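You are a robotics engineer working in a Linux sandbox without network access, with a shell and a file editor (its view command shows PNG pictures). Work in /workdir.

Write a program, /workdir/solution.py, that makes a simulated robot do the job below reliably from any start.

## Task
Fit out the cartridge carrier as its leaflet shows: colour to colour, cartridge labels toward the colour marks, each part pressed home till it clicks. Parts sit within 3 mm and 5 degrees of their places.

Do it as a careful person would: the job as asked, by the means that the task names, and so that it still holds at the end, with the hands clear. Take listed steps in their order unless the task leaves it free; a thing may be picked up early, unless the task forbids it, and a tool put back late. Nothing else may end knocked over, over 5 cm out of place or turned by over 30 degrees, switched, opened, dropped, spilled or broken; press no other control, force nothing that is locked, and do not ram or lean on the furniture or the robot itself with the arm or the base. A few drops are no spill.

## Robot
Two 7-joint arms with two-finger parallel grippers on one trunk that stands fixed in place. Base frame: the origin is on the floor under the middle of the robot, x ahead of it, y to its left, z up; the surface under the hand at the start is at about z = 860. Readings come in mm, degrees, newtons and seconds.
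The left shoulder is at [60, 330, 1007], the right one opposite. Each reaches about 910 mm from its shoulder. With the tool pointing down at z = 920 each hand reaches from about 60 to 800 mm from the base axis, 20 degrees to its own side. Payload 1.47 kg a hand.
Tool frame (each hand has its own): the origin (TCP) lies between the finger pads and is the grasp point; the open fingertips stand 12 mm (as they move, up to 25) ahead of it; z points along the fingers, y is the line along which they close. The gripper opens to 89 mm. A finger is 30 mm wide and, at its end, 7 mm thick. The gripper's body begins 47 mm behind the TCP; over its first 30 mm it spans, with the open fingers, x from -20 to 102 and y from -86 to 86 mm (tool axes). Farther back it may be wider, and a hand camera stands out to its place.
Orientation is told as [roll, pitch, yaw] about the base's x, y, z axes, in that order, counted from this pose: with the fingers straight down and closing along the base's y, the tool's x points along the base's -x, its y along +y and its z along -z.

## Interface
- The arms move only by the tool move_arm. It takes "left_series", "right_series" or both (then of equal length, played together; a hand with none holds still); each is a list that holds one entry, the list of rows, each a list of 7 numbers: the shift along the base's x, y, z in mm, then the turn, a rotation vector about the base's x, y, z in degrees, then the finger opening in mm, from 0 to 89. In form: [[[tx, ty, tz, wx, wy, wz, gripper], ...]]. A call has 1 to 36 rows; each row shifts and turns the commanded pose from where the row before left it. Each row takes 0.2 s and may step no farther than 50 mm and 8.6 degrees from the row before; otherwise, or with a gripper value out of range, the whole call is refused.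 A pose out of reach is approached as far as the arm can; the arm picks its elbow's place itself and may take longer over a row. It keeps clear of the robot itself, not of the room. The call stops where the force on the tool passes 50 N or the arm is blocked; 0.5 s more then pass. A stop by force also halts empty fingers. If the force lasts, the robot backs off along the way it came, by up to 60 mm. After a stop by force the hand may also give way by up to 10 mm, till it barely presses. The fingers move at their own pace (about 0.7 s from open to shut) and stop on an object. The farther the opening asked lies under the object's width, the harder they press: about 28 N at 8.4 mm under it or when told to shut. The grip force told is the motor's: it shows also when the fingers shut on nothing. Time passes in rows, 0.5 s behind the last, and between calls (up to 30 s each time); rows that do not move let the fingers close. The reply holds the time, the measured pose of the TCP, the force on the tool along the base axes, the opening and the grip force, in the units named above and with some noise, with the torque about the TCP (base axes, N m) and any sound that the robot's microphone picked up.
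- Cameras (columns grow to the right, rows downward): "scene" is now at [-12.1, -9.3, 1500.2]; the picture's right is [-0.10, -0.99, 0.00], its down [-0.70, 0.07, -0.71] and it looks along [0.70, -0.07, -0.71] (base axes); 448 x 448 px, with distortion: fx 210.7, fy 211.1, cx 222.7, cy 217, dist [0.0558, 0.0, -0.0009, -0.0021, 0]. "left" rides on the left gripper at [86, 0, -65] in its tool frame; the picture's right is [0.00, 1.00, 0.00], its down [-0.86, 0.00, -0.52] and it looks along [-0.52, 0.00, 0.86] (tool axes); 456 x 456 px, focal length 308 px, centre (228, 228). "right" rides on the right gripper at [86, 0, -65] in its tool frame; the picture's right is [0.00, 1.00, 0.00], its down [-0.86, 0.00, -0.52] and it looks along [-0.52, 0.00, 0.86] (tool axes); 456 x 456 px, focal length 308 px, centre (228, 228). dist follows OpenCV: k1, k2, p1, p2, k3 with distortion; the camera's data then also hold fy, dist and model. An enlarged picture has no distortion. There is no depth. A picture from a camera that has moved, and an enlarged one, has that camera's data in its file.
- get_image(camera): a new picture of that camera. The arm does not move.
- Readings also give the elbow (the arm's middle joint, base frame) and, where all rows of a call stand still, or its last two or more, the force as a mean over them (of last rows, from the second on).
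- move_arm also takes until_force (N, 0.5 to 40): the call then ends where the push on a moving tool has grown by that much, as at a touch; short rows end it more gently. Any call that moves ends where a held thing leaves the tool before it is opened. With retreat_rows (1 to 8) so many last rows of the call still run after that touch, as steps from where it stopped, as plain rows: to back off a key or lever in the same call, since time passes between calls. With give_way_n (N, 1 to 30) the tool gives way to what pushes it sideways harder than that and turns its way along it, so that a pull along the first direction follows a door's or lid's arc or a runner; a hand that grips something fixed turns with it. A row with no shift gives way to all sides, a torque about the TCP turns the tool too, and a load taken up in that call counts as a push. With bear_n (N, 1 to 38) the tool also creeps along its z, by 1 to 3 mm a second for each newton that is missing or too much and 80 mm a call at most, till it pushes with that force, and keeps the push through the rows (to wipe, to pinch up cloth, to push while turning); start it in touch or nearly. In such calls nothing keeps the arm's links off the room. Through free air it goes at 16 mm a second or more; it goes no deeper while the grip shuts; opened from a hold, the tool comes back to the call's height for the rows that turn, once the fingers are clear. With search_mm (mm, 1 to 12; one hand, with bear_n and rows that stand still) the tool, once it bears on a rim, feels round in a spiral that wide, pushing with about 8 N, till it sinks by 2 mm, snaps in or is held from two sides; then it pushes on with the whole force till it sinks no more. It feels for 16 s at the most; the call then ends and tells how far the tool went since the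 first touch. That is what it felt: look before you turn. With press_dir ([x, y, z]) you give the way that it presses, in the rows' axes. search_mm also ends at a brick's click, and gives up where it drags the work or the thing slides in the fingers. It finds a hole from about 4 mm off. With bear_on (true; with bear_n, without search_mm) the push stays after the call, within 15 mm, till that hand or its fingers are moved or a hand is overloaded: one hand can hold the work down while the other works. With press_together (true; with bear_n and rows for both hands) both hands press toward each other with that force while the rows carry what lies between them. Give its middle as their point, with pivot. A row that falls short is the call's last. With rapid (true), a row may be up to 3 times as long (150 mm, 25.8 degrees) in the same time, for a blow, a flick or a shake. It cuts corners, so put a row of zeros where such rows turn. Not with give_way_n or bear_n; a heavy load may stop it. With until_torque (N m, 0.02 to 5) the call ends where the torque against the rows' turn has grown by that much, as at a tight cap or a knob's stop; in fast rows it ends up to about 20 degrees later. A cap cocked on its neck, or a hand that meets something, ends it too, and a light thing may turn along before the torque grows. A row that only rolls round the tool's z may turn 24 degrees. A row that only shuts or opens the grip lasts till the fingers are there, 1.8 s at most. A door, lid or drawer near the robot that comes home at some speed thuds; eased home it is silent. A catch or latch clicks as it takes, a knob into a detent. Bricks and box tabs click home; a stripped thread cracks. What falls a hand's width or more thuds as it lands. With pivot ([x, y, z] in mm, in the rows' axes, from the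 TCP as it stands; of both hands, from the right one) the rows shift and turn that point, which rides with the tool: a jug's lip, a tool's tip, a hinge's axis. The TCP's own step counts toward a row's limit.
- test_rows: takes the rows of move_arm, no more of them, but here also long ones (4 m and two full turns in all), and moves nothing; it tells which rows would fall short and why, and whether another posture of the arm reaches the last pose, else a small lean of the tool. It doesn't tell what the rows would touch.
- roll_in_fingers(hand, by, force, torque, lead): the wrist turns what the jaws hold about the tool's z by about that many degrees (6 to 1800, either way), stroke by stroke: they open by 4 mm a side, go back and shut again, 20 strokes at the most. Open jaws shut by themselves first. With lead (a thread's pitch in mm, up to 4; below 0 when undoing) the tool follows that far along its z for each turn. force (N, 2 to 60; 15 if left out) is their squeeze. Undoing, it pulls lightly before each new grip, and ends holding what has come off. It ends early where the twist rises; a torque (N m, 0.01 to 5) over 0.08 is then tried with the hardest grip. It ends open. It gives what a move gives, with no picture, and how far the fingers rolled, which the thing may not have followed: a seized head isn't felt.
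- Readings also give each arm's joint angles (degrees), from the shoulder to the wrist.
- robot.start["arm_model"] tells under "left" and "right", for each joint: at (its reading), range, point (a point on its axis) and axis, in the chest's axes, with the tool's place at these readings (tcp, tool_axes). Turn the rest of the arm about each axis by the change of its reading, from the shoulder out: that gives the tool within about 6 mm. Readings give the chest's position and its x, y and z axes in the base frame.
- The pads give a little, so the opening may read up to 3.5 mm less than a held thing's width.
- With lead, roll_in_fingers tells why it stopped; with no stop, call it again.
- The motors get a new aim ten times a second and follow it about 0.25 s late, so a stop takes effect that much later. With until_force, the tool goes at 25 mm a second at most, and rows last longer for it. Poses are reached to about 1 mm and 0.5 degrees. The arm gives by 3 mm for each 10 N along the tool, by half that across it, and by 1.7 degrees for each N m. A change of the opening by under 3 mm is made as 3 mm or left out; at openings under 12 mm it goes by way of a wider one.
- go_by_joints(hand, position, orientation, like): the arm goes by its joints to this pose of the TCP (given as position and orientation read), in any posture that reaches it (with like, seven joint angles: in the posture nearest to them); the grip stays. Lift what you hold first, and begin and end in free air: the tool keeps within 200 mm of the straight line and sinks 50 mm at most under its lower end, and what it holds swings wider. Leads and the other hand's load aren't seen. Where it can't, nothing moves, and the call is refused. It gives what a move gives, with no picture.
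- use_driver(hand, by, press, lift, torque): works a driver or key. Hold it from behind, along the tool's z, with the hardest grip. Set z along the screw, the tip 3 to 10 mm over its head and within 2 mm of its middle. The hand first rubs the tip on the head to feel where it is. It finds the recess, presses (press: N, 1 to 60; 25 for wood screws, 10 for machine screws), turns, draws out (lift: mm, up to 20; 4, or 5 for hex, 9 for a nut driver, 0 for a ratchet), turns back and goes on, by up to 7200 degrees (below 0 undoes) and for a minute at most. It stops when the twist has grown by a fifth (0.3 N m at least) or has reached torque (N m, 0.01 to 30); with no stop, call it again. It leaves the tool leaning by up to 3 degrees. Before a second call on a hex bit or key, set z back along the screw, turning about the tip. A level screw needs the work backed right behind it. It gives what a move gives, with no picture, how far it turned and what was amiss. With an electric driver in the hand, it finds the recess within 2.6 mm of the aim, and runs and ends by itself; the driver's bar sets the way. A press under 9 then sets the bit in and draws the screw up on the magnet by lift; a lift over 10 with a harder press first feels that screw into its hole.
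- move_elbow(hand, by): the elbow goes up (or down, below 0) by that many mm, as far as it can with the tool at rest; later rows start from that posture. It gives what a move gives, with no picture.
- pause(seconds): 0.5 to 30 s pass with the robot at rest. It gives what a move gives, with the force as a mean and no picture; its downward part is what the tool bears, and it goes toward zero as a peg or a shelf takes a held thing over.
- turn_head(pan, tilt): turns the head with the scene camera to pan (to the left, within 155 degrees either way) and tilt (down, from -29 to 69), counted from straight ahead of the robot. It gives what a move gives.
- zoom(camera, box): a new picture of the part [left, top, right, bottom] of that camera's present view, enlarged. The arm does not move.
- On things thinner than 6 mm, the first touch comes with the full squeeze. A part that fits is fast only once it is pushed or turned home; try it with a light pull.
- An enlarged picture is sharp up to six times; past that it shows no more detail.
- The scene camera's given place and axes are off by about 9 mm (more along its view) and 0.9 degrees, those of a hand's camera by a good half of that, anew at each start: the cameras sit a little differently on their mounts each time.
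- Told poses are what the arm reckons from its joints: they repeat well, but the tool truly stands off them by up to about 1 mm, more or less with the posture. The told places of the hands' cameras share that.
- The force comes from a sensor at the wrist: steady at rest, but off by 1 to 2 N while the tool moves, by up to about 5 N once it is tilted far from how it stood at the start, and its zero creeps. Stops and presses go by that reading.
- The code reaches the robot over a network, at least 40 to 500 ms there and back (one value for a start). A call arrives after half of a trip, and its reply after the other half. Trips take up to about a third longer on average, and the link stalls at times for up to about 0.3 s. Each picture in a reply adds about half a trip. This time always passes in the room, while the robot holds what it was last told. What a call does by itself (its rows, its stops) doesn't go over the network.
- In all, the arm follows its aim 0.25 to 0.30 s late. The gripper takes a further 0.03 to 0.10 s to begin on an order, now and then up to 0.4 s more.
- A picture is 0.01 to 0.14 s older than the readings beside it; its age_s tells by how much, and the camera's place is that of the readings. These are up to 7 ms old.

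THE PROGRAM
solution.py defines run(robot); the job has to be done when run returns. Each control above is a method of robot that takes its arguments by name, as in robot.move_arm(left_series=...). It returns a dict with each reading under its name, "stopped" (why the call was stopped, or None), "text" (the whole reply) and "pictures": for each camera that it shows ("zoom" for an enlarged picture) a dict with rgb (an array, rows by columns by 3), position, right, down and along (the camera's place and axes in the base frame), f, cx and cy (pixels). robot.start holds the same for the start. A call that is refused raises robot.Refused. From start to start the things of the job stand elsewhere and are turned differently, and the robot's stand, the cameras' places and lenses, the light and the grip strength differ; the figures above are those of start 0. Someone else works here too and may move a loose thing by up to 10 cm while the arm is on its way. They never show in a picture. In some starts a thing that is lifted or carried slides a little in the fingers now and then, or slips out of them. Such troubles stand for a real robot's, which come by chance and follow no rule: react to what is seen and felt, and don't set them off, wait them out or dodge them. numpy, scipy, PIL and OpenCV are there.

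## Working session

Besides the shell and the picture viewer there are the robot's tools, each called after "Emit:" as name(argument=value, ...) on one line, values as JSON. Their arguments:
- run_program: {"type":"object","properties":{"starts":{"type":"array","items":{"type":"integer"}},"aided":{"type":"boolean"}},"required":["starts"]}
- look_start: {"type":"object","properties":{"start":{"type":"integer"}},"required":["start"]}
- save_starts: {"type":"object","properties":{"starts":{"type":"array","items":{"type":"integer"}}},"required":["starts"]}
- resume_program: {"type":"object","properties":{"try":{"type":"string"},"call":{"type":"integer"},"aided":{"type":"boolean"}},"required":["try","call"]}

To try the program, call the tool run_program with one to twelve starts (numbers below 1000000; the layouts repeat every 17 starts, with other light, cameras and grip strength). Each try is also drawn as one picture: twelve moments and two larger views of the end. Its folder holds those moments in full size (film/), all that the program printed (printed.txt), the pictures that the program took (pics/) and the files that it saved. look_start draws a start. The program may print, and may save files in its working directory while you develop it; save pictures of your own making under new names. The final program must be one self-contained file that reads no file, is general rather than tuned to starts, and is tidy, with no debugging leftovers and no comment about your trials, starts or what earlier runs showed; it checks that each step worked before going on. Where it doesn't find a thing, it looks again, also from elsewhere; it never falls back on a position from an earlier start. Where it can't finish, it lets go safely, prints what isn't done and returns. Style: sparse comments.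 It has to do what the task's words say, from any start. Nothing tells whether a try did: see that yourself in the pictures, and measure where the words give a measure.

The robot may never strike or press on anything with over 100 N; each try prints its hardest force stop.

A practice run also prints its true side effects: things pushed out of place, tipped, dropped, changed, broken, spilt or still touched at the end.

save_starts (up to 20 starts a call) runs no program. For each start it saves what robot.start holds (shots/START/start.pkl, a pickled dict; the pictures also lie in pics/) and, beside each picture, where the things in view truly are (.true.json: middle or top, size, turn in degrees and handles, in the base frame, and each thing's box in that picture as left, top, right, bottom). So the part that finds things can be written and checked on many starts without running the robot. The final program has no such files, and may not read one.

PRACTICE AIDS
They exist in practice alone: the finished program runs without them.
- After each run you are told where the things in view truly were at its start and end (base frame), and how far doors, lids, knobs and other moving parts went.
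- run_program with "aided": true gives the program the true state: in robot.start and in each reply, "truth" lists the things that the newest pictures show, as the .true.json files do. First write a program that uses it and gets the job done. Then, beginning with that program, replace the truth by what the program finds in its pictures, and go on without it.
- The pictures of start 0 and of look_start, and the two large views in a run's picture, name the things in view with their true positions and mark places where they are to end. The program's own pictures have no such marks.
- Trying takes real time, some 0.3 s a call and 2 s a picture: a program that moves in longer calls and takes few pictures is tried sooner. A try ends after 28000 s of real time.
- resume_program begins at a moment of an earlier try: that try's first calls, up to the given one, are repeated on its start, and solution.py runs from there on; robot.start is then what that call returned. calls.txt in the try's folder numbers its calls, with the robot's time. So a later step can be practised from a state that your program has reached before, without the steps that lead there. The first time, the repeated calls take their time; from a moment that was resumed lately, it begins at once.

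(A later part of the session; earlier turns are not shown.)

```bash
cd /workdir; for d in runs/022_*; do echo "$(basename $d) $(grep -E '\] pick' $d/log.txt | awk '{print $4, $6}' | tr -d '<' | sort | uniq -c | awk '{printf "%s:%s-%s ", $1,$2,substr($3,1,4)}')"; done; grep -h -A8 "choose_shove" runs/022_*/log.txt | grep -E "choose_shove|inspect" | sed -e 's/  */ /g' -e 's/, \[[^]]*\], T/ T/' | cut -c1-170 | head -20
```

```text
022_start34 1:fit-bar 5:fit-cart 5:fit-conn 1:fit-head 1:fit-sens 2:shift-cart 3:shift-conn 6:stand-cart 5:stand-conn 1:stand-sens 
022_start38 1:fit-bar 5:fit-cart 5:fit-conn 1:fit-head 1:fit-sens 2:shift-cart 5:shift-conn 1:shift-sens 5:stand-cart 7:stand-conn 1:stand-sens 
022_start40 1:fit-bar 5:fit-cart 5:fit-conn 1:fit-head 1:fit-sens 1:shift-cart 2:shift-conn 5:stand-cart 5:stand-conn 1:stand-sens 
022_start44 1:fit-bar 5:fit-cart 5:fit-conn 1:fit-head 1:fit-sens 3:shift-cart 4:shift-conn 1:shift-head 1:shift-sens 5:stand-cart 5:stand-conn 1:stand-sens 
022_start45 1:fit-bar 5:fit-cart 5:fit-conn 1:fit-head 1:fit-sens 1:shift-conn 5:stand-cart 5:stand-conn 1:stand-sens 
022_start46 1:fit-bar 5:fit-cart 5:fit-conn 1:fit-head 1:fit-sens 1:shift-bar 3:shift-cart 3:shift-conn 1:shift-sens 5:stand-cart 5:stand-conn 1:stand-sens 
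022_start47 1:fit-bar 5:fit-cart 5:fit-conn 1:fit-head 1:fit-sens 1:shift-cart 2:shift-conn 1:shift-sens 4:stand-cart 5:stand-conn 1:stand-sens 
022_start50 1:fit-bar 5:fit-cart 5:fit-conn 2:fit-head 1:fit-sens 1:shift-bar 1:shift-cart 2:shift-conn 9:stand-cart 7:stand-conn 1:stand-sens 
[611 1474] choose_shove pink connector -> (right T[ 464.4 -118.4 897.6] z[0.0, 0.0, -1.0], [-17.9 -21.5 0. ], True, [ -9. -10.8 0. ])
[622 1506] inspect pink connector True pic 129 [ 445.8 -130.3 866.4] [-0.8, 0.7, -0.1] true-est [ 0.2 0.3 -0.4] tilt 94/93
[493 1135] choose_shove grey connector -> (right T[ 681.8 -269.5 897.6] z[0.0, 0.0, -1.0], [26.6 -8.8 0. ], True, [13.3 -4.4 0. ])
[504 1172] inspect grey connector True pic 106 [ 699.6 -282.4 866.4] [-0.4, -0.9, -0.1] true-est [ 0.4 0.4 -0.4] tilt 94/93
[651 1404] choose_shove pink connector -> (right T[677.8 -91.7 897.9] z[0.0, 0.0, -1.0], [23.7 14.9 0. ], True, [11.9 7.4 -0. ])
[662 1446] inspect pink connector True pic 137 [691.3 -75.6 866.6] [-0.5, 0.8, -0.1] true-est [ 0.7 -0.4 -0.6] tilt 94/93
[499 1162] choose_shove pink connector -> (right T[ 415.3 -306.3 898.1] z[0.0, 0.0, -1.0], [-24.8 13.1 0. ], True, [-12.4 6.5 -0. ])
[510 1195] inspect pink connector True pic 109 [ 393.2 -302.5 866.8] [-0.5, -0.9, -0.1] true-est [-0.2 0.5 -0.8] tilt 94/93
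[431 1109] choose_shove black connector -> (right T[ 683.7 -197.4 898.1] z[0.0, 0.0, -1.0], [18.2 21.3 0. ], True, [ 9.1 10.6 -0. ])
[442 1152] inspect black connector True pic 98 [ 692.8 -177.8 866.9] [-0.8, 0.6, -0.1] true-est [ 0.2 0.8 -0.9] tilt 94/93
[494 1216] choose_shove blue connector -> (left T[ 411.2 -216.9 898.4] z[0.0, 0.0, -1.0], [-15.8 23.1 0. ], True, [-7.9 11.6 -0. ])
[506 1263] inspect blue connector True pic 108 [ 393.7 -203.8 867.2] [-0.8, -0.6, -0.1] true-est [ 0.3 -0.2 -1.2] tilt 94/93
```

```bash
cd /workdir && ls && wc -l src/*.py && cat dev/build.sh && ls runs | tail -20
```

```text
dev
log.txt
m.png
m0.png
m1.png
m5.png
pics
runs
shots
solution.py
src
start0
truths.py
  188 src/10_geom.py
  115 src/20_models.py
  200 src/30_fit.py
  325 src/40_find.py
   94 src/45_bench.py
  175 src/50_arm.py
  336 src/60_plan.py
  378 src/70_job.py
 1811 total
#!/bin/bash
cd /workdir; if [ "$1" = final ]; then cat src/*.py > solution.py; else cat src/*.py dev/debug.py $1 > solution.py; fi; python3 -c "import ast;ast.parse(open('solution.py').read())"; wc -l solution.py
017_start9
018_start0
019_start0
020_start27
020_start28
020_start29
020_start30
020_start31
020_start32
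020_start33
021_start0
021_start28
022_start34
022_start38
022_start40
022_start44
022_start45
022_start46
022_start47
022_start50
```

```bash
cd /workdir && cat src/10_geom.py src/20_models.py src/30_fit.py
```

```text
import copy
from functools import cached_property, lru_cache
from itertools import permutations

import cv2
import numpy as np
from scipy.optimize import least_squares
from scipy.spatial.transform import Rotation

X, Y, Z = np.eye(3)
DOWN = np.diag([-1.0, 1.0, -1.0])
CORNERS = np.array(list(np.ndindex(2, 2, 2)), bool)


# ---------------------------------------------------------------- geometry

def frame(R=None, p=(0, 0, 0)):
    T = np.eye(4)
    if R is not None:
        T[:3, :3] = R
    T[:3, 3] = p
    return T


def inverse(T):
    return frame(T[:3, :3].T, -T[:3, :3].T @ T[:3, 3])


def apply(T, P):
    return np.asarray(P, float) @ T[:3, :3].T + T[:3, 3]


def turn(axis, degrees=1.0):
    return Rotation.from_rotvec(np.asarray(axis, float) * degrees, degrees=True).as_matrix()


def turn_between(Ra, Rb):
    return Rotation.from_matrix(Rb[:3, :3] @ Ra[:3, :3].T).as_rotvec(degrees=True)


def shifted(T, d):
    return frame(T[:3, :3], T[:3, 3] + d)


def nudged(T, x):
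    """T shifted by x[:3] mm and turned by x[3:] degrees about its own origin, in base axes."""
    return frame(turn(x[3:6]) @ T[:3, :3], T[:3, 3] + x[:3])


def gap(A, B):
    return np.r_[B[:3, 3] - A[:3, 3], turn_between(A, B)]


def norm(v):
    return np.linalg.norm(v, axis=-1)


def unit(v):
    return v / np.maximum(norm(v), 1e-9)[..., None]


def first(pair):
    return pair[0]


def square(xs, ys=None, z=0):
    """A level grid of points, rows along y."""
    return np.stack(np.meshgrid(xs, xs if ys is None else ys, [z]), -1)[:, :, 0]


def tool_axes(yaw=0.0, pitch=0.0, roll=0.0):
    return Rotation.from_euler('xyz', [roll, pitch, yaw], degrees=True).as_matrix() @ DOWN


class Shape:
    """Boxes (x0, x1, y0, y1, z0, z1), upright cones (x, y, z0, z1, r0, r1) and painted rectangles."""

    def __init__(self, boxes=(), cones=(), paint=(), bevel=0.0, step=1.5, pale=False):
        b = np.array(boxes, float).reshape(-1, 3, 2)
        self.lo, self.hi = b.min(2), b.max(2)
        self.cones = np.array(cones, float).reshape(-1, 6)
        self.paint, self.bevel, self.step, self.pale = paint, bevel, step, pale
        self.colour = 'white' if pale else None
        ring = np.array([[np.cos(t), np.sin(t), 0] for t in np.arange(12) * np.pi / 6])
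        self.hulls = [np.where(CORNERS, hi, lo) for lo, hi in zip(self.lo, self.hi)]
        self.hulls += [np.r_[[x, y, z0] + r0 * ring, [x, y, z1] + r1 * ring] for x, y, z0, z1, r0, r1 in self.cones]
        self.corners = np.vstack(self.hulls)

    @cached_property
    def skin(self):
        """Points all over the surface."""
        P, step = self.hulls[len(self.lo):], 3 * max(self.step, 1.2)
        for lo, hi in zip(self.lo, self.hi):
            axes = [np.linspace(a, b, int((b - a) / step) + 2) for a, b in zip(lo, hi)]
            grid = np.stack(np.meshgrid(*axes), -1).reshape(-1, 3)
            P.append(grid[((grid == lo) | (grid == hi)).any(1)])
        P = np.vstack(P)
        return P[self.depth(P) > -0.1]

    def depth(self, P):
        """Distance from the surface, below zero inside."""
        q = np.maximum(self.lo - P[:, None], P[:, None] - self.hi)
        d = [norm(np.maximum(q, 0)) + np.minimum(q.max(2), 0)]
        for x, y, z0, z1, r0, r1 in self.cones:
            r = np.interp(P[:, 2], [z0, z1], [r0, r1])
            q = np.c_[norm(P[:, :2] - [x, y]) - r, np.maximum(z0 - P[:, 2], P[:, 2] - z1)]
            d.append((norm(np.maximum(q, 0)) + np.minimum(q.max(1), 0))[:, None])
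        return np.hstack(d).min(1)

    def hides(self, eye, P, grow=-0.05):
        """Which of the points P this shape hides from the eye."""
        D = P - eye
        D[np.abs(D) < 1e-9] = 1e-9
        a, b = (self.lo - grow - eye) / D[:, None], (self.hi + grow - eye) / D[:, None]
        enter, leave = np.minimum(a, b).max(2), np.maximum(a, b).min(2)
        hit = ((enter < leave) & (enter < 1) & (leave > 0)).any(1)
        for x, y, z0, z1, r0, r1 in self.cones:
            o = eye[:2] - [x, y]
            qa, qb = (D[:, :2] ** 2).sum(1), D[:, :2] @ o
            disc = qb ** 2 - qa * (o @ o - (min(r0, r1) + grow) ** 2)
            root = np.sqrt(np.maximum(disc, 0))
            a, b = (z0 - grow - eye[2]) / D[:, 2], (z1 + grow - eye[2]) / D[:, 2]
            enter = np.maximum((-qb - root) / qa, np.minimum(a, b))
            leave = np.minimum((-qb + root) / qa, np.maximum(a, b))
            hit |= (disc > 0) & (enter < leave) & (enter < 1) & (leave > 0)
        return hit

    @cached_property
    def edges(self):
        """Rows of point, direction, the two faces' normals and bevel."""
        rows = []

        def line(a, b, n1, n2, bevel):
            n = max(1, int((norm(b - a) - 1) / self.step))
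            for s in (np.arange(n) + 1) / (n + 1):
                rows.append(np.r_[a + s * (b - a), unit(b - a), n1, n2, bevel])

        for lo, hi in zip(self.lo, self.hi):
            for i, j, m in ((0, 1, 2), (1, 2, 0), (2, 0, 1)):
                for sj, sm in ((-1, -1), (-1, 1), (1, -1), (1, 1)):
                    a = lo.copy()
                    a[j], a[m] = (lo, hi)[sj > 0][j], (lo, hi)[sm > 0][m]
                    n1, n2 = sj * np.eye(3)[j], sm * np.eye(3)[m]
                    line(a, a + (hi - lo) * np.eye(3)[i], n1, n2, self.bevel)
        for x, y, z0, z1, r0, r1 in self.cones:
            for z, r, cap in ((z0, r0, -Z), (z1, r1, Z)):
                for t in np.linspace(0, 2 * np.pi, max(12, int(6.3 * r / self.step)), endpoint=False):
                    out = np.array([np.cos(t), np.sin(t), 0])
                    side = unit(out + Z * (r0 - r1) / (z1 - z0))
                    rows.append(np.r_[[x, y, z] + r * out, np.cross(Z, out), side, cap, 0])
        E = np.array(rows)
        free = [self.depth(E[:, :3] + 0.2 * E[:, i:i + 3] - 0.1 * E[:, j:j + 3]) > 0
                for i, j in ((6, 9), (9, 6))]
        rows = list(E[free[0] & free[1]])
        for corners, n in self.paint:
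            corners = np.array(corners, float)
            for a, b in zip(corners, np.roll(corners, 1, 0)):
                line(a, b, n, n, 0)
        return np.array(rows)

    def outline(self, eye):
        """The edge points seen from the eye: point, direction, outward normal, on the silhouette, of a lit top."""
        E = self.edges
        P, D, n1, n2 = E[:, :3], E[:, 3:6], E[:, 6:9], E[:, 9:12]
        v = unit(eye - P)
        f1, f2 = (n1 * v).sum(1), (n2 * v).sum(1)
        rim = (f1 > 0) != (f2 > 0)
        out = unit(np.cross(D, v))
        out *= np.sign((out * (n1 + n2)).sum(1))[:, None]
        P = P + E[:, 12:13] * (np.where(rim[:, None], out, unit(n1 + n2)) - n1 - n2)
        keep = (np.maximum(f1, f2) > 0.02) & (rim | (np.minimum(f1, f2) > 0.08))
        lit = self.pale & (np.maximum(n1[:, 2], n2[:, 2]) > 0.9)
        out = np.where(rim[:, None], out, (n1 + n2) * [1, 1, 0])
        rows = [np.c_[P, D, out, rim, lit][keep]]
        probe = [(E[:, :3] + 0.05 * (n1 + n2))[keep]]
        for x, y, z0, z1, r0, r1 in self.cones:
            o = eye[:2] - [x, y]
            reach = (r0 + (r1 - r0) * (eye[2] - z0) / (z1 - z0)) / max(norm(o), 1e-6)
            if abs(reach) > 0.97 or z1 - z0 < 2:
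                continue
            s = np.linspace(0, 1, int((z1 - z0) / self.step) + 2)[1:-1, None]
            for side in (-1, 1):
                t = np.arctan2(o[1], o[0]) + side * np.arccos(reach)
                n = np.array([np.cos(t), np.sin(t), 0])
                a, b = [x, y, z0] + r0 * n, [x, y, z1] + r1 * n
                rows.append(np.c_[a + s * (b - a), np.tile(np.r_[unit(b - a), n, 1, 0], (len(s), 1))])
                probe.append(a + s * (b - a) + 0.05 * n)
        return np.vstack(rows)[~self.hides(eye, np.vstack(probe))]


# ---------------------------------------------------------------- the hand, the carrier and the parts

def tip(opening):
    """How far the fingertips stand ahead of the TCP."""
    return np.sqrt(55.0 ** 2 - (opening / 2 - 9) ** 2) - 29.9


def fingers(opening):
    t, y = tip(opening), opening / 2
    parts = [(15, 0, 7, 39, 0), (8, 7, 13.5, 52, 9), (8, 3, 20, 56, 38), (15, 5, 24, 90, 42), (8, 5, 60, 90, 52)]
    return Shape([(-w, w, s * (y + a), s * (y + b), t - z0, t - z1) for s in (-1, 1) for w, a, b, z0, z1 in parts])


def finger_lines(opening):
    """The fingers' outline as the hand's camera sees it, in the form of Shape.outline."""
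    lines = [((15.86, 6.85, -6), (15.86, 6.85, -15), -Y), ((15.65, 2.5, -2.72), (15.65, 6.5, -2.72), -X - Z),
             ((10, 0, -1.82), (-10, 0, -1.82), Y), ((-14.32, 0, -7), (-14.32, 0, -33), Y),
             ((6.2, 8.5, -10.22), (6.2, 12, -10.22), -X - Z), ((8.02, 13.78, -19), (8.02, 13.78, -36), -Y)]
    return np.array([np.r_[(p + [0, opening / 2, tip(opening)]) * m, unit(np.subtract(b, a)) * m, n * m, 1, 1]
                     for m in np.array([[1, 1, 1], [1, -1, 1]]) for a, b, n in lines for p in np.linspace(a, b, 12)])


@lru_cache(100)
def hand(opening):
    """The room that the gripper, its camera and the wrist take up."""
    t, y = tip(opening), opening / 2
    steps = [(8.5, 0, 3), (11.5, 3, 7), (14.5, 7, 16), (18.5, 16, 26), (24, 26, 40), (30, 40, 50), (38, 50, 70),
             (53 - opening / 9, 58 + opening / 10, 100)]
    return Shape([(-15, 15, s * y, s * (y + thick), t - a, t - b) for s in (-1, 1) for thick, a, b in steps]
                 + [(-25, 25, -50, 50, -47, -70), (-38, 38, -50, 50, -70, -110), (-56, -30, -18, 18, -79, -116),
                    (25, 104, -22, 22, -47, -100), (-46, 46, -46, 46, -110, -250)])


def walls(x, y, dx, dy, z0, z1, t=3):
    return [(x - dx - t, x - dx, y - dy - t, y + dy + t, z0, z1), (x + dx, x + dx + t, y - dy - t, y + dy + t, z0, z1),
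            (x - dx, x + dx, y - dy - t, y - dy, z0, z1), (x - dx, x + dx, y + dy, y + dy + t, z0, z1)]


# Carrier axes: from the middle of its underside, x away from the colour marks, y toward the black slot.
SLOTS = {'black': 57, 'grey': 32, 'blue': 11, 'pink': -10, 'yellow': -31}
FLOOR, LEDGE, WALL, POST = 3, 20, 39, 64.5
CARRIER = Shape(
    [(-37, 37, -95, 95, 0, FLOOR)] + walls(-5, 15, 25.5, 55.5, FLOOR, WALL)
    + walls(-5, 15, 14.4, 22.4, FLOOR, 9) + walls(-5, -77, 8.4, 10.4, FLOOR, 12)
    + [(x, x + 6, -40.5, 70.5, FLOOR, LEDGE) for x in (-30.5, 14.5)]
    + [(x, x + 6, y - 1, y + 1, LEDGE, 37.5) for x in (-30.5, 14.5) for y in (-20.5, 0.5, 21.5, 42.5)]
    + [(-23, -11, y - 6, y + 6, FLOOR, POST) for y in (-52, 82)],
    [(-17, y, *c) for y in (-52, 82) for c in ((POST, 73, 3, 3), (73, 74, 3, 2))], bevel=0.4, step=2.0, pale=True)

NEST = Shape([(a * 38, a * 43, b * 81, b * 101, 0, 9) for a in (-1, 1) for b in (-1, 1)]
             + [(x, x + 20, b * 96, b * 101, 0, 9) for x in (-43, -10, 23) for b in (-1, 1)]
             + [(38, 43, -10, 10, 0, 9), (26, 36, -58, 92, FLOOR, 15)])
BOARD, BOARD_SIZE, TABLE_TOP = np.array([-25, 15]), np.array([125, 310]), -6
RIM = Shape(walls(*BOARD, *BOARD_SIZE - 4, TABLE_TOP, 3.5, 4))
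SHELF = Shape([(200, 400, -700, 700, 62, 400)])
SHELF_EDGE = np.linspace([200, -700, 62], [200, 700, 62], 200)

# Parts have the carrier's axes when seated, and their origin in the middle of their underside.
NIPPLE = 13.0
HALF_TURNS = [np.eye(3)] + [turn(a, 180) for a in (X, Y, Z)]


class Part:
    """rests: the ways its body can lie; flips: turns that leave its body's outline as it is."""

    def __init__(self, kind, colour, shape, seat, rests, flips=HALF_TURNS[:1], face=None):
        self.kind, self.colour, self.shape, shape.colour = kind, colour, shape, colour
        self.name = f'{colour} {kind}'
        self.seat, self.rests, self.flips = frame(None, seat), rests, flips
        self.face = face or shape
        self.size = np.ptp(shape.corners, axis=0)
        self.middle = Z * (22 if kind == 'cartridge' else self.size[2] / 2)
        self.small = self.size.max() < 30
        self.T, self.seated, self.doubted = None, False, None
        self.was, self.sent, self.missed = [], [], []

    def centre(self, T=None):
        return apply(self.T if T is None else T, self.middle)


def cartridge(colour):
    t = 13 if colour == 'black' else 9
    body = [(-25, 25, -t, t, 0, 44)]
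    shape = Shape(body, [(NIPPLE, 0, 44, 51, 3.5, 3.5), (NIPPLE, 0, 51, 52, 3.5, 2.7)], bevel=0.4)
    return Part('cartridge', colour, shape, (-5, SLOTS[colour], LEDGE), [turn(X, 90), np.eye(3), turn(Y, 90)],
                HALF_TURNS, Shape(body))


def connector(colour):
    steps = (0, 13, 6.5, 6.5), (13, 14, 6.5, 5.7), (14, 18, 2.1, 2.1), (18, 25, 2.9, 1.8)
    return Part('connector', colour, Shape(cones=[(0, 0, *s) for s in steps], step=0.8),
                (NIPPLE - 5, SLOTS[colour], LEDGE + 44), [turn(X, 94), turn(X, 63), np.eye(3)])


def circle(y, z, r):
    return [(r * np.cos(t), y + r * np.sin(t), z) for t in np.arange(16) * np.pi / 8]


def kit():
    """The parts in the leaflet's order."""
    label = [([(-12.2, -20.3, 16), (12.2, -20.3, 16), (12.2, 20.3, 16), (-12.2, 20.3, 16)], Z)]
    head = Shape([(-14, 14, -22, 22, 0, 16)], paint=label + [(circle(7.5 * i, 16, 2.3), Z) for i in range(-2, 3)], bevel=0.6)
    seams = [([(s * 8, -10, 16), (s * 8, 10, 16)], s * X) for s in (-1, 1)]
    sensor = Shape([(-8, 8, -10, 10, 0, 16), (-8, -2, -10, 10, 16, 24), (2, 8, -10, 10, 16, 24)],
                   paint=seams, bevel=0.4, step=1.0)
    holes = [(circle(y, z, 3.5), Z * np.sign(z - 6)) for y in (-67, 67) for z in (0, 12)]
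    bar = Shape([(-7, 7, -76, 76, 0, 12)], paint=holes, bevel=0.4, step=2.5)
    return ([Part('head', 'amber', head, (-5, 15, FLOOR), [np.eye(3)],
                  face=Shape([(-12.2, 12.2, -20.3, 20.3, 15, 16)])),
             Part('sensor', 'orange', sensor, (-5, -77, FLOOR), [turn(Y, 90), np.eye(3), turn(X, 90)], HALF_TURNS[:2],
                  Shape([(-8, 8, -10, 10, 0, 24)]))]
            + [cartridge(c) for c in SLOTS] + [connector(c) for c in SLOTS]
            + [Part('bar', 'white', bar, (-17, 15, POST), [np.eye(3)], [np.eye(3), turn(Y, 90)])])


# ---------------------------------------------------------------- pictures and edge fitting

CAMERA = frame(np.column_stack([Y, [-0.8563, 0, -0.5165], [-0.5165, 0, 0.8563]]), [86, 0, -65])


class View:
    def __init__(self, picture, hand, mount, opening):
        axes = np.column_stack([picture['right'], picture['down'], picture['along']])
        self.told = frame(Rotation.from_matrix(axes).as_matrix(), picture['position'])
        self.T = self.told @ mount
        self.tool = self.told @ inverse(CAMERA)
        self.hand, self.opening = hand, opening
        self.f, self.c = picture['f'], np.array([picture['cx'], picture['cy']]) - 0.5
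        self.rgb = np.asarray(picture['rgb'])
        self.img = cv2.GaussianBlur(self.rgb.astype(np.float32), (0, 0), 0.8)
        self.colours = None

    def project(self, P):
        d = (P - self.T[:3, 3]) @ self.T[:3, :3]
        return self.c + self.f * d[..., :2] / np.maximum(d[..., 2:], 1.0)

    def on_plane(self, uv, z):
        d = np.concatenate([(uv - self.c) / self.f, np.ones_like(uv[..., :1])], -1) @ self.T[:3, :3].T
        return self.T[:3, 3] + d * (z - self.T[2, 3]) / np.minimum(d[..., 2:], -1e-3)

    def softened(self, pixels):
        return cv2.GaussianBlur(np.log(self.img + 10), (0, 0), pixels)

    def scale(self, p):
        return self.f / max((p - self.T[:3, 3]) @ self.T[:3, 2], 1.0)

    def within(self, uv, edge=3):
        return ((uv > edge) & (uv < np.array(self.rgb.shape[1::-1]) - 1 - edge)).all(-1)

    def clear(self, P, others=()):
        """Which points are in the picture and hidden neither by the fingers nor by the others."""
        ok = self.within(self.project(P))
        for shape, T, grow in [(fingers(self.opening), self.tool, 1.0)] + [(s, T, 0.3) for s, T in others]:
            back = inverse(T)
            ok[ok] = ~shape.hides(apply(back, self.T[:3, 3]), apply(back, P[ok]), grow)
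        return ok

    def outline(self, shape, T, others=()):
        O = shape.outline(apply(inverse(T), self.T[:3, 3]))
        return O[self.clear(apply(T, O[:, :3]), others)]

    def normals(self, O, T):
        """Pixels of the outline points and the picture's normals there, outward at a silhouette."""
        uv = self.project(apply(T, O[:, :3]))
        t = unit(self.project(apply(T, O[:, :3] + 0.1 * O[:, 3:6])) - uv)
        n = np.c_[-t[:, 1], t[:, 0]]
        out = self.project(apply(T, O[:, :3] + 0.1 * O[:, 6:9])) - uv
        return uv, n * np.where((n * out).sum(1) < 0, -1, 1)[:, None]


def sample(img, uv):
    flat = uv.reshape(len(uv), -1, 2).astype(np.float32)
    out = cv2.remap(img, flat, None, cv2.INTER_LINEAR, borderMode=cv2.BORDER_REPLICATE)
    return out.reshape(uv.shape[:-1] + img.shape[2:])


def contrast(view, img, O, T, slides, pixels):
    """For each slide of the outline, how much brighter each of its points is inside than outside, by colour."""
    n = pixels * view.normals(O, T)[1]
    uvs = (view.project(apply(T, O[:, :3]) + slides[i:i + 500, None]) for i in range(0, len(slides), 500))
    return np.concatenate([sample(img, uv - n) - sample(img, uv + n) for uv in uvs])


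def find_edges(view, uv, n, reach, lit):
    """Offsets along n to the picture's edge near each pixel, and how far each is trusted."""
    s = np.arange(-int(reach) - 3, int(reach) + 4)
    line = uv[:, None] + s[:, None] * n[:, None]
    along = n[:, None, ::-1] * [1, -1]
    v = sum(sample(view.img, line + k * along) for k in (-1.5, 0, 1.5)) / 3
    g = v[:, 2:] - v[:, :-2]
    g = norm(g) / 2 * ((g.sum(2) < 0) | (lit[:, None] == 0))
    a, b, c = g[:, :-2], g[:, 1:-1], g[:, 2:]
    s = s[2:-2]
    merit = np.sqrt(b) * np.exp(-(s / (reach + 0.5)) ** 2) * ((b >= a) & (b >= c))
    i = np.arange(len(uv)), merit.argmax(1)
    fine = 0.5 * (a[i] - c[i]) / np.minimum(a[i] - 2 * b[i] + c[i], -1e-6)
    return s[i[1]] + np.clip(fine, -0.5, 0.5), np.clip((b[i] - 1.0) / 4, 0, 1) * (merit[i] > 0)


def edge_rows(view, O, T, reach):
    """Linear equations for nudged(T, x) from the edges found within reach mm, in mm."""
    uv, n = view.normals(O, T)
    k = view.scale(T[:3, 3])
    off, w = find_edges(view, uv, n, max(reach * k, 1.5), O[:, 10])
    P = apply(T, O[:, :3])
    J = np.column_stack([((view.project(P + 0.1 * a) - uv) * n).sum(1) for a in np.eye(3)]) * 10 / k
    J = np.c_[J, np.radians(np.cross(P - T[:3, 3], J))]
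    r = off / k
    return J, r, w / (1 + (r / max(0.4 * reach, 0.6 / k)) ** 2) ** 2


def fit(shape, T, views, sigma, others=(), reaches=(2, 2, 1.2, 0.8, 0.5, 0.5), prior=None, axes=np.eye(3)):
    """Pose that lays the shape's edges on the pictures', and the share of them that is matched.

    sigma: how far the pose may lie from the prior, along and about the given axes."""
    prior = T if prior is None else prior
    W = np.kron(np.eye(2), axes[:3, :3].T) / np.array(sigma, float)[:, None]
    matched = 0.0
    for i, reach in enumerate(reaches):
        if i % 2 == 0:
            seen = [(v, O) for v in views for O in [v.outline(shape, T, others)] if len(O) > 8]
        if not seen:
            return T, 0.0
        J, r, w = map(np.concatenate, zip(*[edge_rows(v, O, T, reach) for v, O in seen]))
        matched = w.mean()
        w = w * 40 * len(seen) / len(w) / 0.1 ** 2
        H = J.T @ (J * w[:, None]) + W.T @ W
        T = nudged(T, np.linalg.solve(H, J.T @ (w * r) - W.T @ W @ gap(prior, T)))
    return T, matched


def register(shape, T, view, reach, others=()):
    """Fit of a large shape that may be off by reach mm: first slid, scaled and rolled across the picture."""
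    O = view.outline(shape, T, others)
    if len(O) < 40:
        return T, 0.0
    O = O[::len(O) // 200 + 1]
    pitch = min(reach / 10, 2.2)
    pixels = max(pitch * view.scale(T[:3, 3]), 1)
    img, ray, tries = view.softened(0.5 * pixels).mean(2), unit(T[:3, 3] - view.T[:3, 3]), []
    slides = square(np.arange(-reach, reach + 0.1, pitch)).reshape(-1, 3) @ view.T[:3, :3].T
    for far in np.linspace(-1, 1, 3) * min(reach, 12):
        for roll in np.linspace(-1, 1, 3) * min(reach / 12, 2.5):
            U = nudged(T, np.r_[far * ray, roll * ray])
            step = contrast(view, img, O, U, slides, 0.8 * pixels)
            score = np.clip(np.where(O[:, 10] > 0, step, np.abs(step)), -0.15, 0.3).mean(1)
            tries.append((score.max(), shifted(U, slides[score.argmax()])))
    fits = [fit(shape, U, [view], [8, 8, 8, 1, 1, 1], others, (2.5, 2.5, 1.5, 1.5, 1, 0.7, 0.6, 0.6))
            for _, U in sorted(tries, key=first, reverse=True)[:3]]
    return max(fits, key=lambda t: t[1])


def sight_held(shape, held, view):
    """A part's pose in the jaws, whose pads let it slide and turn, and the share of its edges that is matched."""
    tool, pivot = view.tool, (tip(view.opening) - 5) * Z
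    k = view.scale(apply(tool, pivot))
    img, usual, tries = view.softened(0.35 * k), len(view.outline(shape, tool @ held)), []
    slides = square(np.arange(-10, 10.1, 0.8)).reshape(-1, 3) @ tool[:3, [0, 2, 1]].T
    for angle in range(-30, 31, 3):
        T = tool @ frame(turn(Y, angle), pivot - turn(Y, angle) @ pivot) @ held
        O = view.outline(shape, T)
        if len(O) > 0.7 * usual:
            edge = norm(contrast(view, img, O[::len(O) // 150 + 1], T, slides, 0.5 * k))
            score = np.minimum(edge / 0.3, 1).mean(1) - norm(slides) / 100 - abs(angle) / 300
            tries.append((score.max(), shifted(T, slides[score.argmax()])))
    fits = []
    for T in [tool @ held] + [T for _, T in sorted(tries, key=first, reverse=True)[:4]]:
        T, share = fit(shape, T, [view], [1, 0.3, 1, 0.3, 3, 0.3], (), (1.2, 1.2, 0.8, 0.8, 0.5, 0.4), axes=tool)
        share *= min(len(view.outline(shape, T)) / max(usual, 1), 1)
        off = gap(held, inverse(tool) @ T)
        fits.append((share - norm(off[:3]) / 100 - norm(off[3:]) / 300, T))
    share, T = max(fits, key=first)
    # One picture tells distance poorly, so only a clear change of it counts.
    middle = shape.corners.mean(0)
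    ray = unit(apply(T, middle) - view.T[:3, 3])
    farther = (apply(T, middle) - apply(tool @ held, middle)) @ ray
    return share, inverse(tool) @ shifted(T, -np.clip(farther, -1, 2.5) * ray)


def sight_fingers(view):
    """The share of the fingers' outline that is matched, and the middle of their tips in the camera's own axes."""
    O, img, tries, fits = finger_lines(view.opening), view.softened(2).mean(2), [], []
    aside = square(np.arange(-18, 18, 0.8)).reshape(-1, 3) @ view.T[:3, :3].T
    for far in range(-30, 31, 3):
        T = view.T @ frame(None, far * Z) @ inverse(CAMERA)
        score = np.clip(contrast(view, img, O, T, aside, 3), -0.3, 0.5).mean(1)
        tries.append((score.max(), shifted(T, aside[score.argmax()])))
    for _, T in sorted(tries, key=first, reverse=True)[:5]:
        for reach in (2, 1.5, 1.5, 1, 0.7, 0.5, 0.5):
            J, r, w = edge_rows(view, O, T, reach)
            J = J[:, :3]
            T = shifted(T, np.linalg.solve(J.T @ (J * w[:, None]) + 0.02 * np.eye(3), J.T @ (w * r)))
        fits.append((w.mean(), apply(inverse(view.T) @ T, 12 * Z)))
    return max(fits, key=first)


def calibrate(sightings, carrier, tips):
    """The hand cameras' true mounts, the carrier's pose, and the hands of the sightings that agree with it.

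    sightings: (view, the carrier as fitted in it); tips: for each hand, the fingertips as its camera sees them."""

    def mounts(x):
        return {'left': nudged(np.eye(4), x[6:12]), 'right': nudged(np.eye(4), x[12:])}

    def misfit(x):
        T, M = nudged(carrier, x), mounts(x)
        r = [gap(T, v.told @ M[v.hand] @ inverse(v.T) @ seen) / np.repeat([0.5, 0.2], 3) for v, seen in sightings]
        r += [(apply(CAMERA @ M[name], p) - 12 * Z) / [0.3, 0.3, 0.5] for name, p in tips.items()]
        return np.r_[np.concatenate(r), T[2, :2] / 0.001, x[6:] / np.tile(np.repeat([3.5, 0.4], 3), 2)]

    best = least_squares(misfit, np.zeros(18), loss='soft_l1')
    agreeing = [v.hand for i, (v, _) in enumerate(sightings) if norm(best.fun[6 * i:6 * i + 6]) < 12]
    return mounts(best.x), nudged(carrier, best.x), agreeing
```

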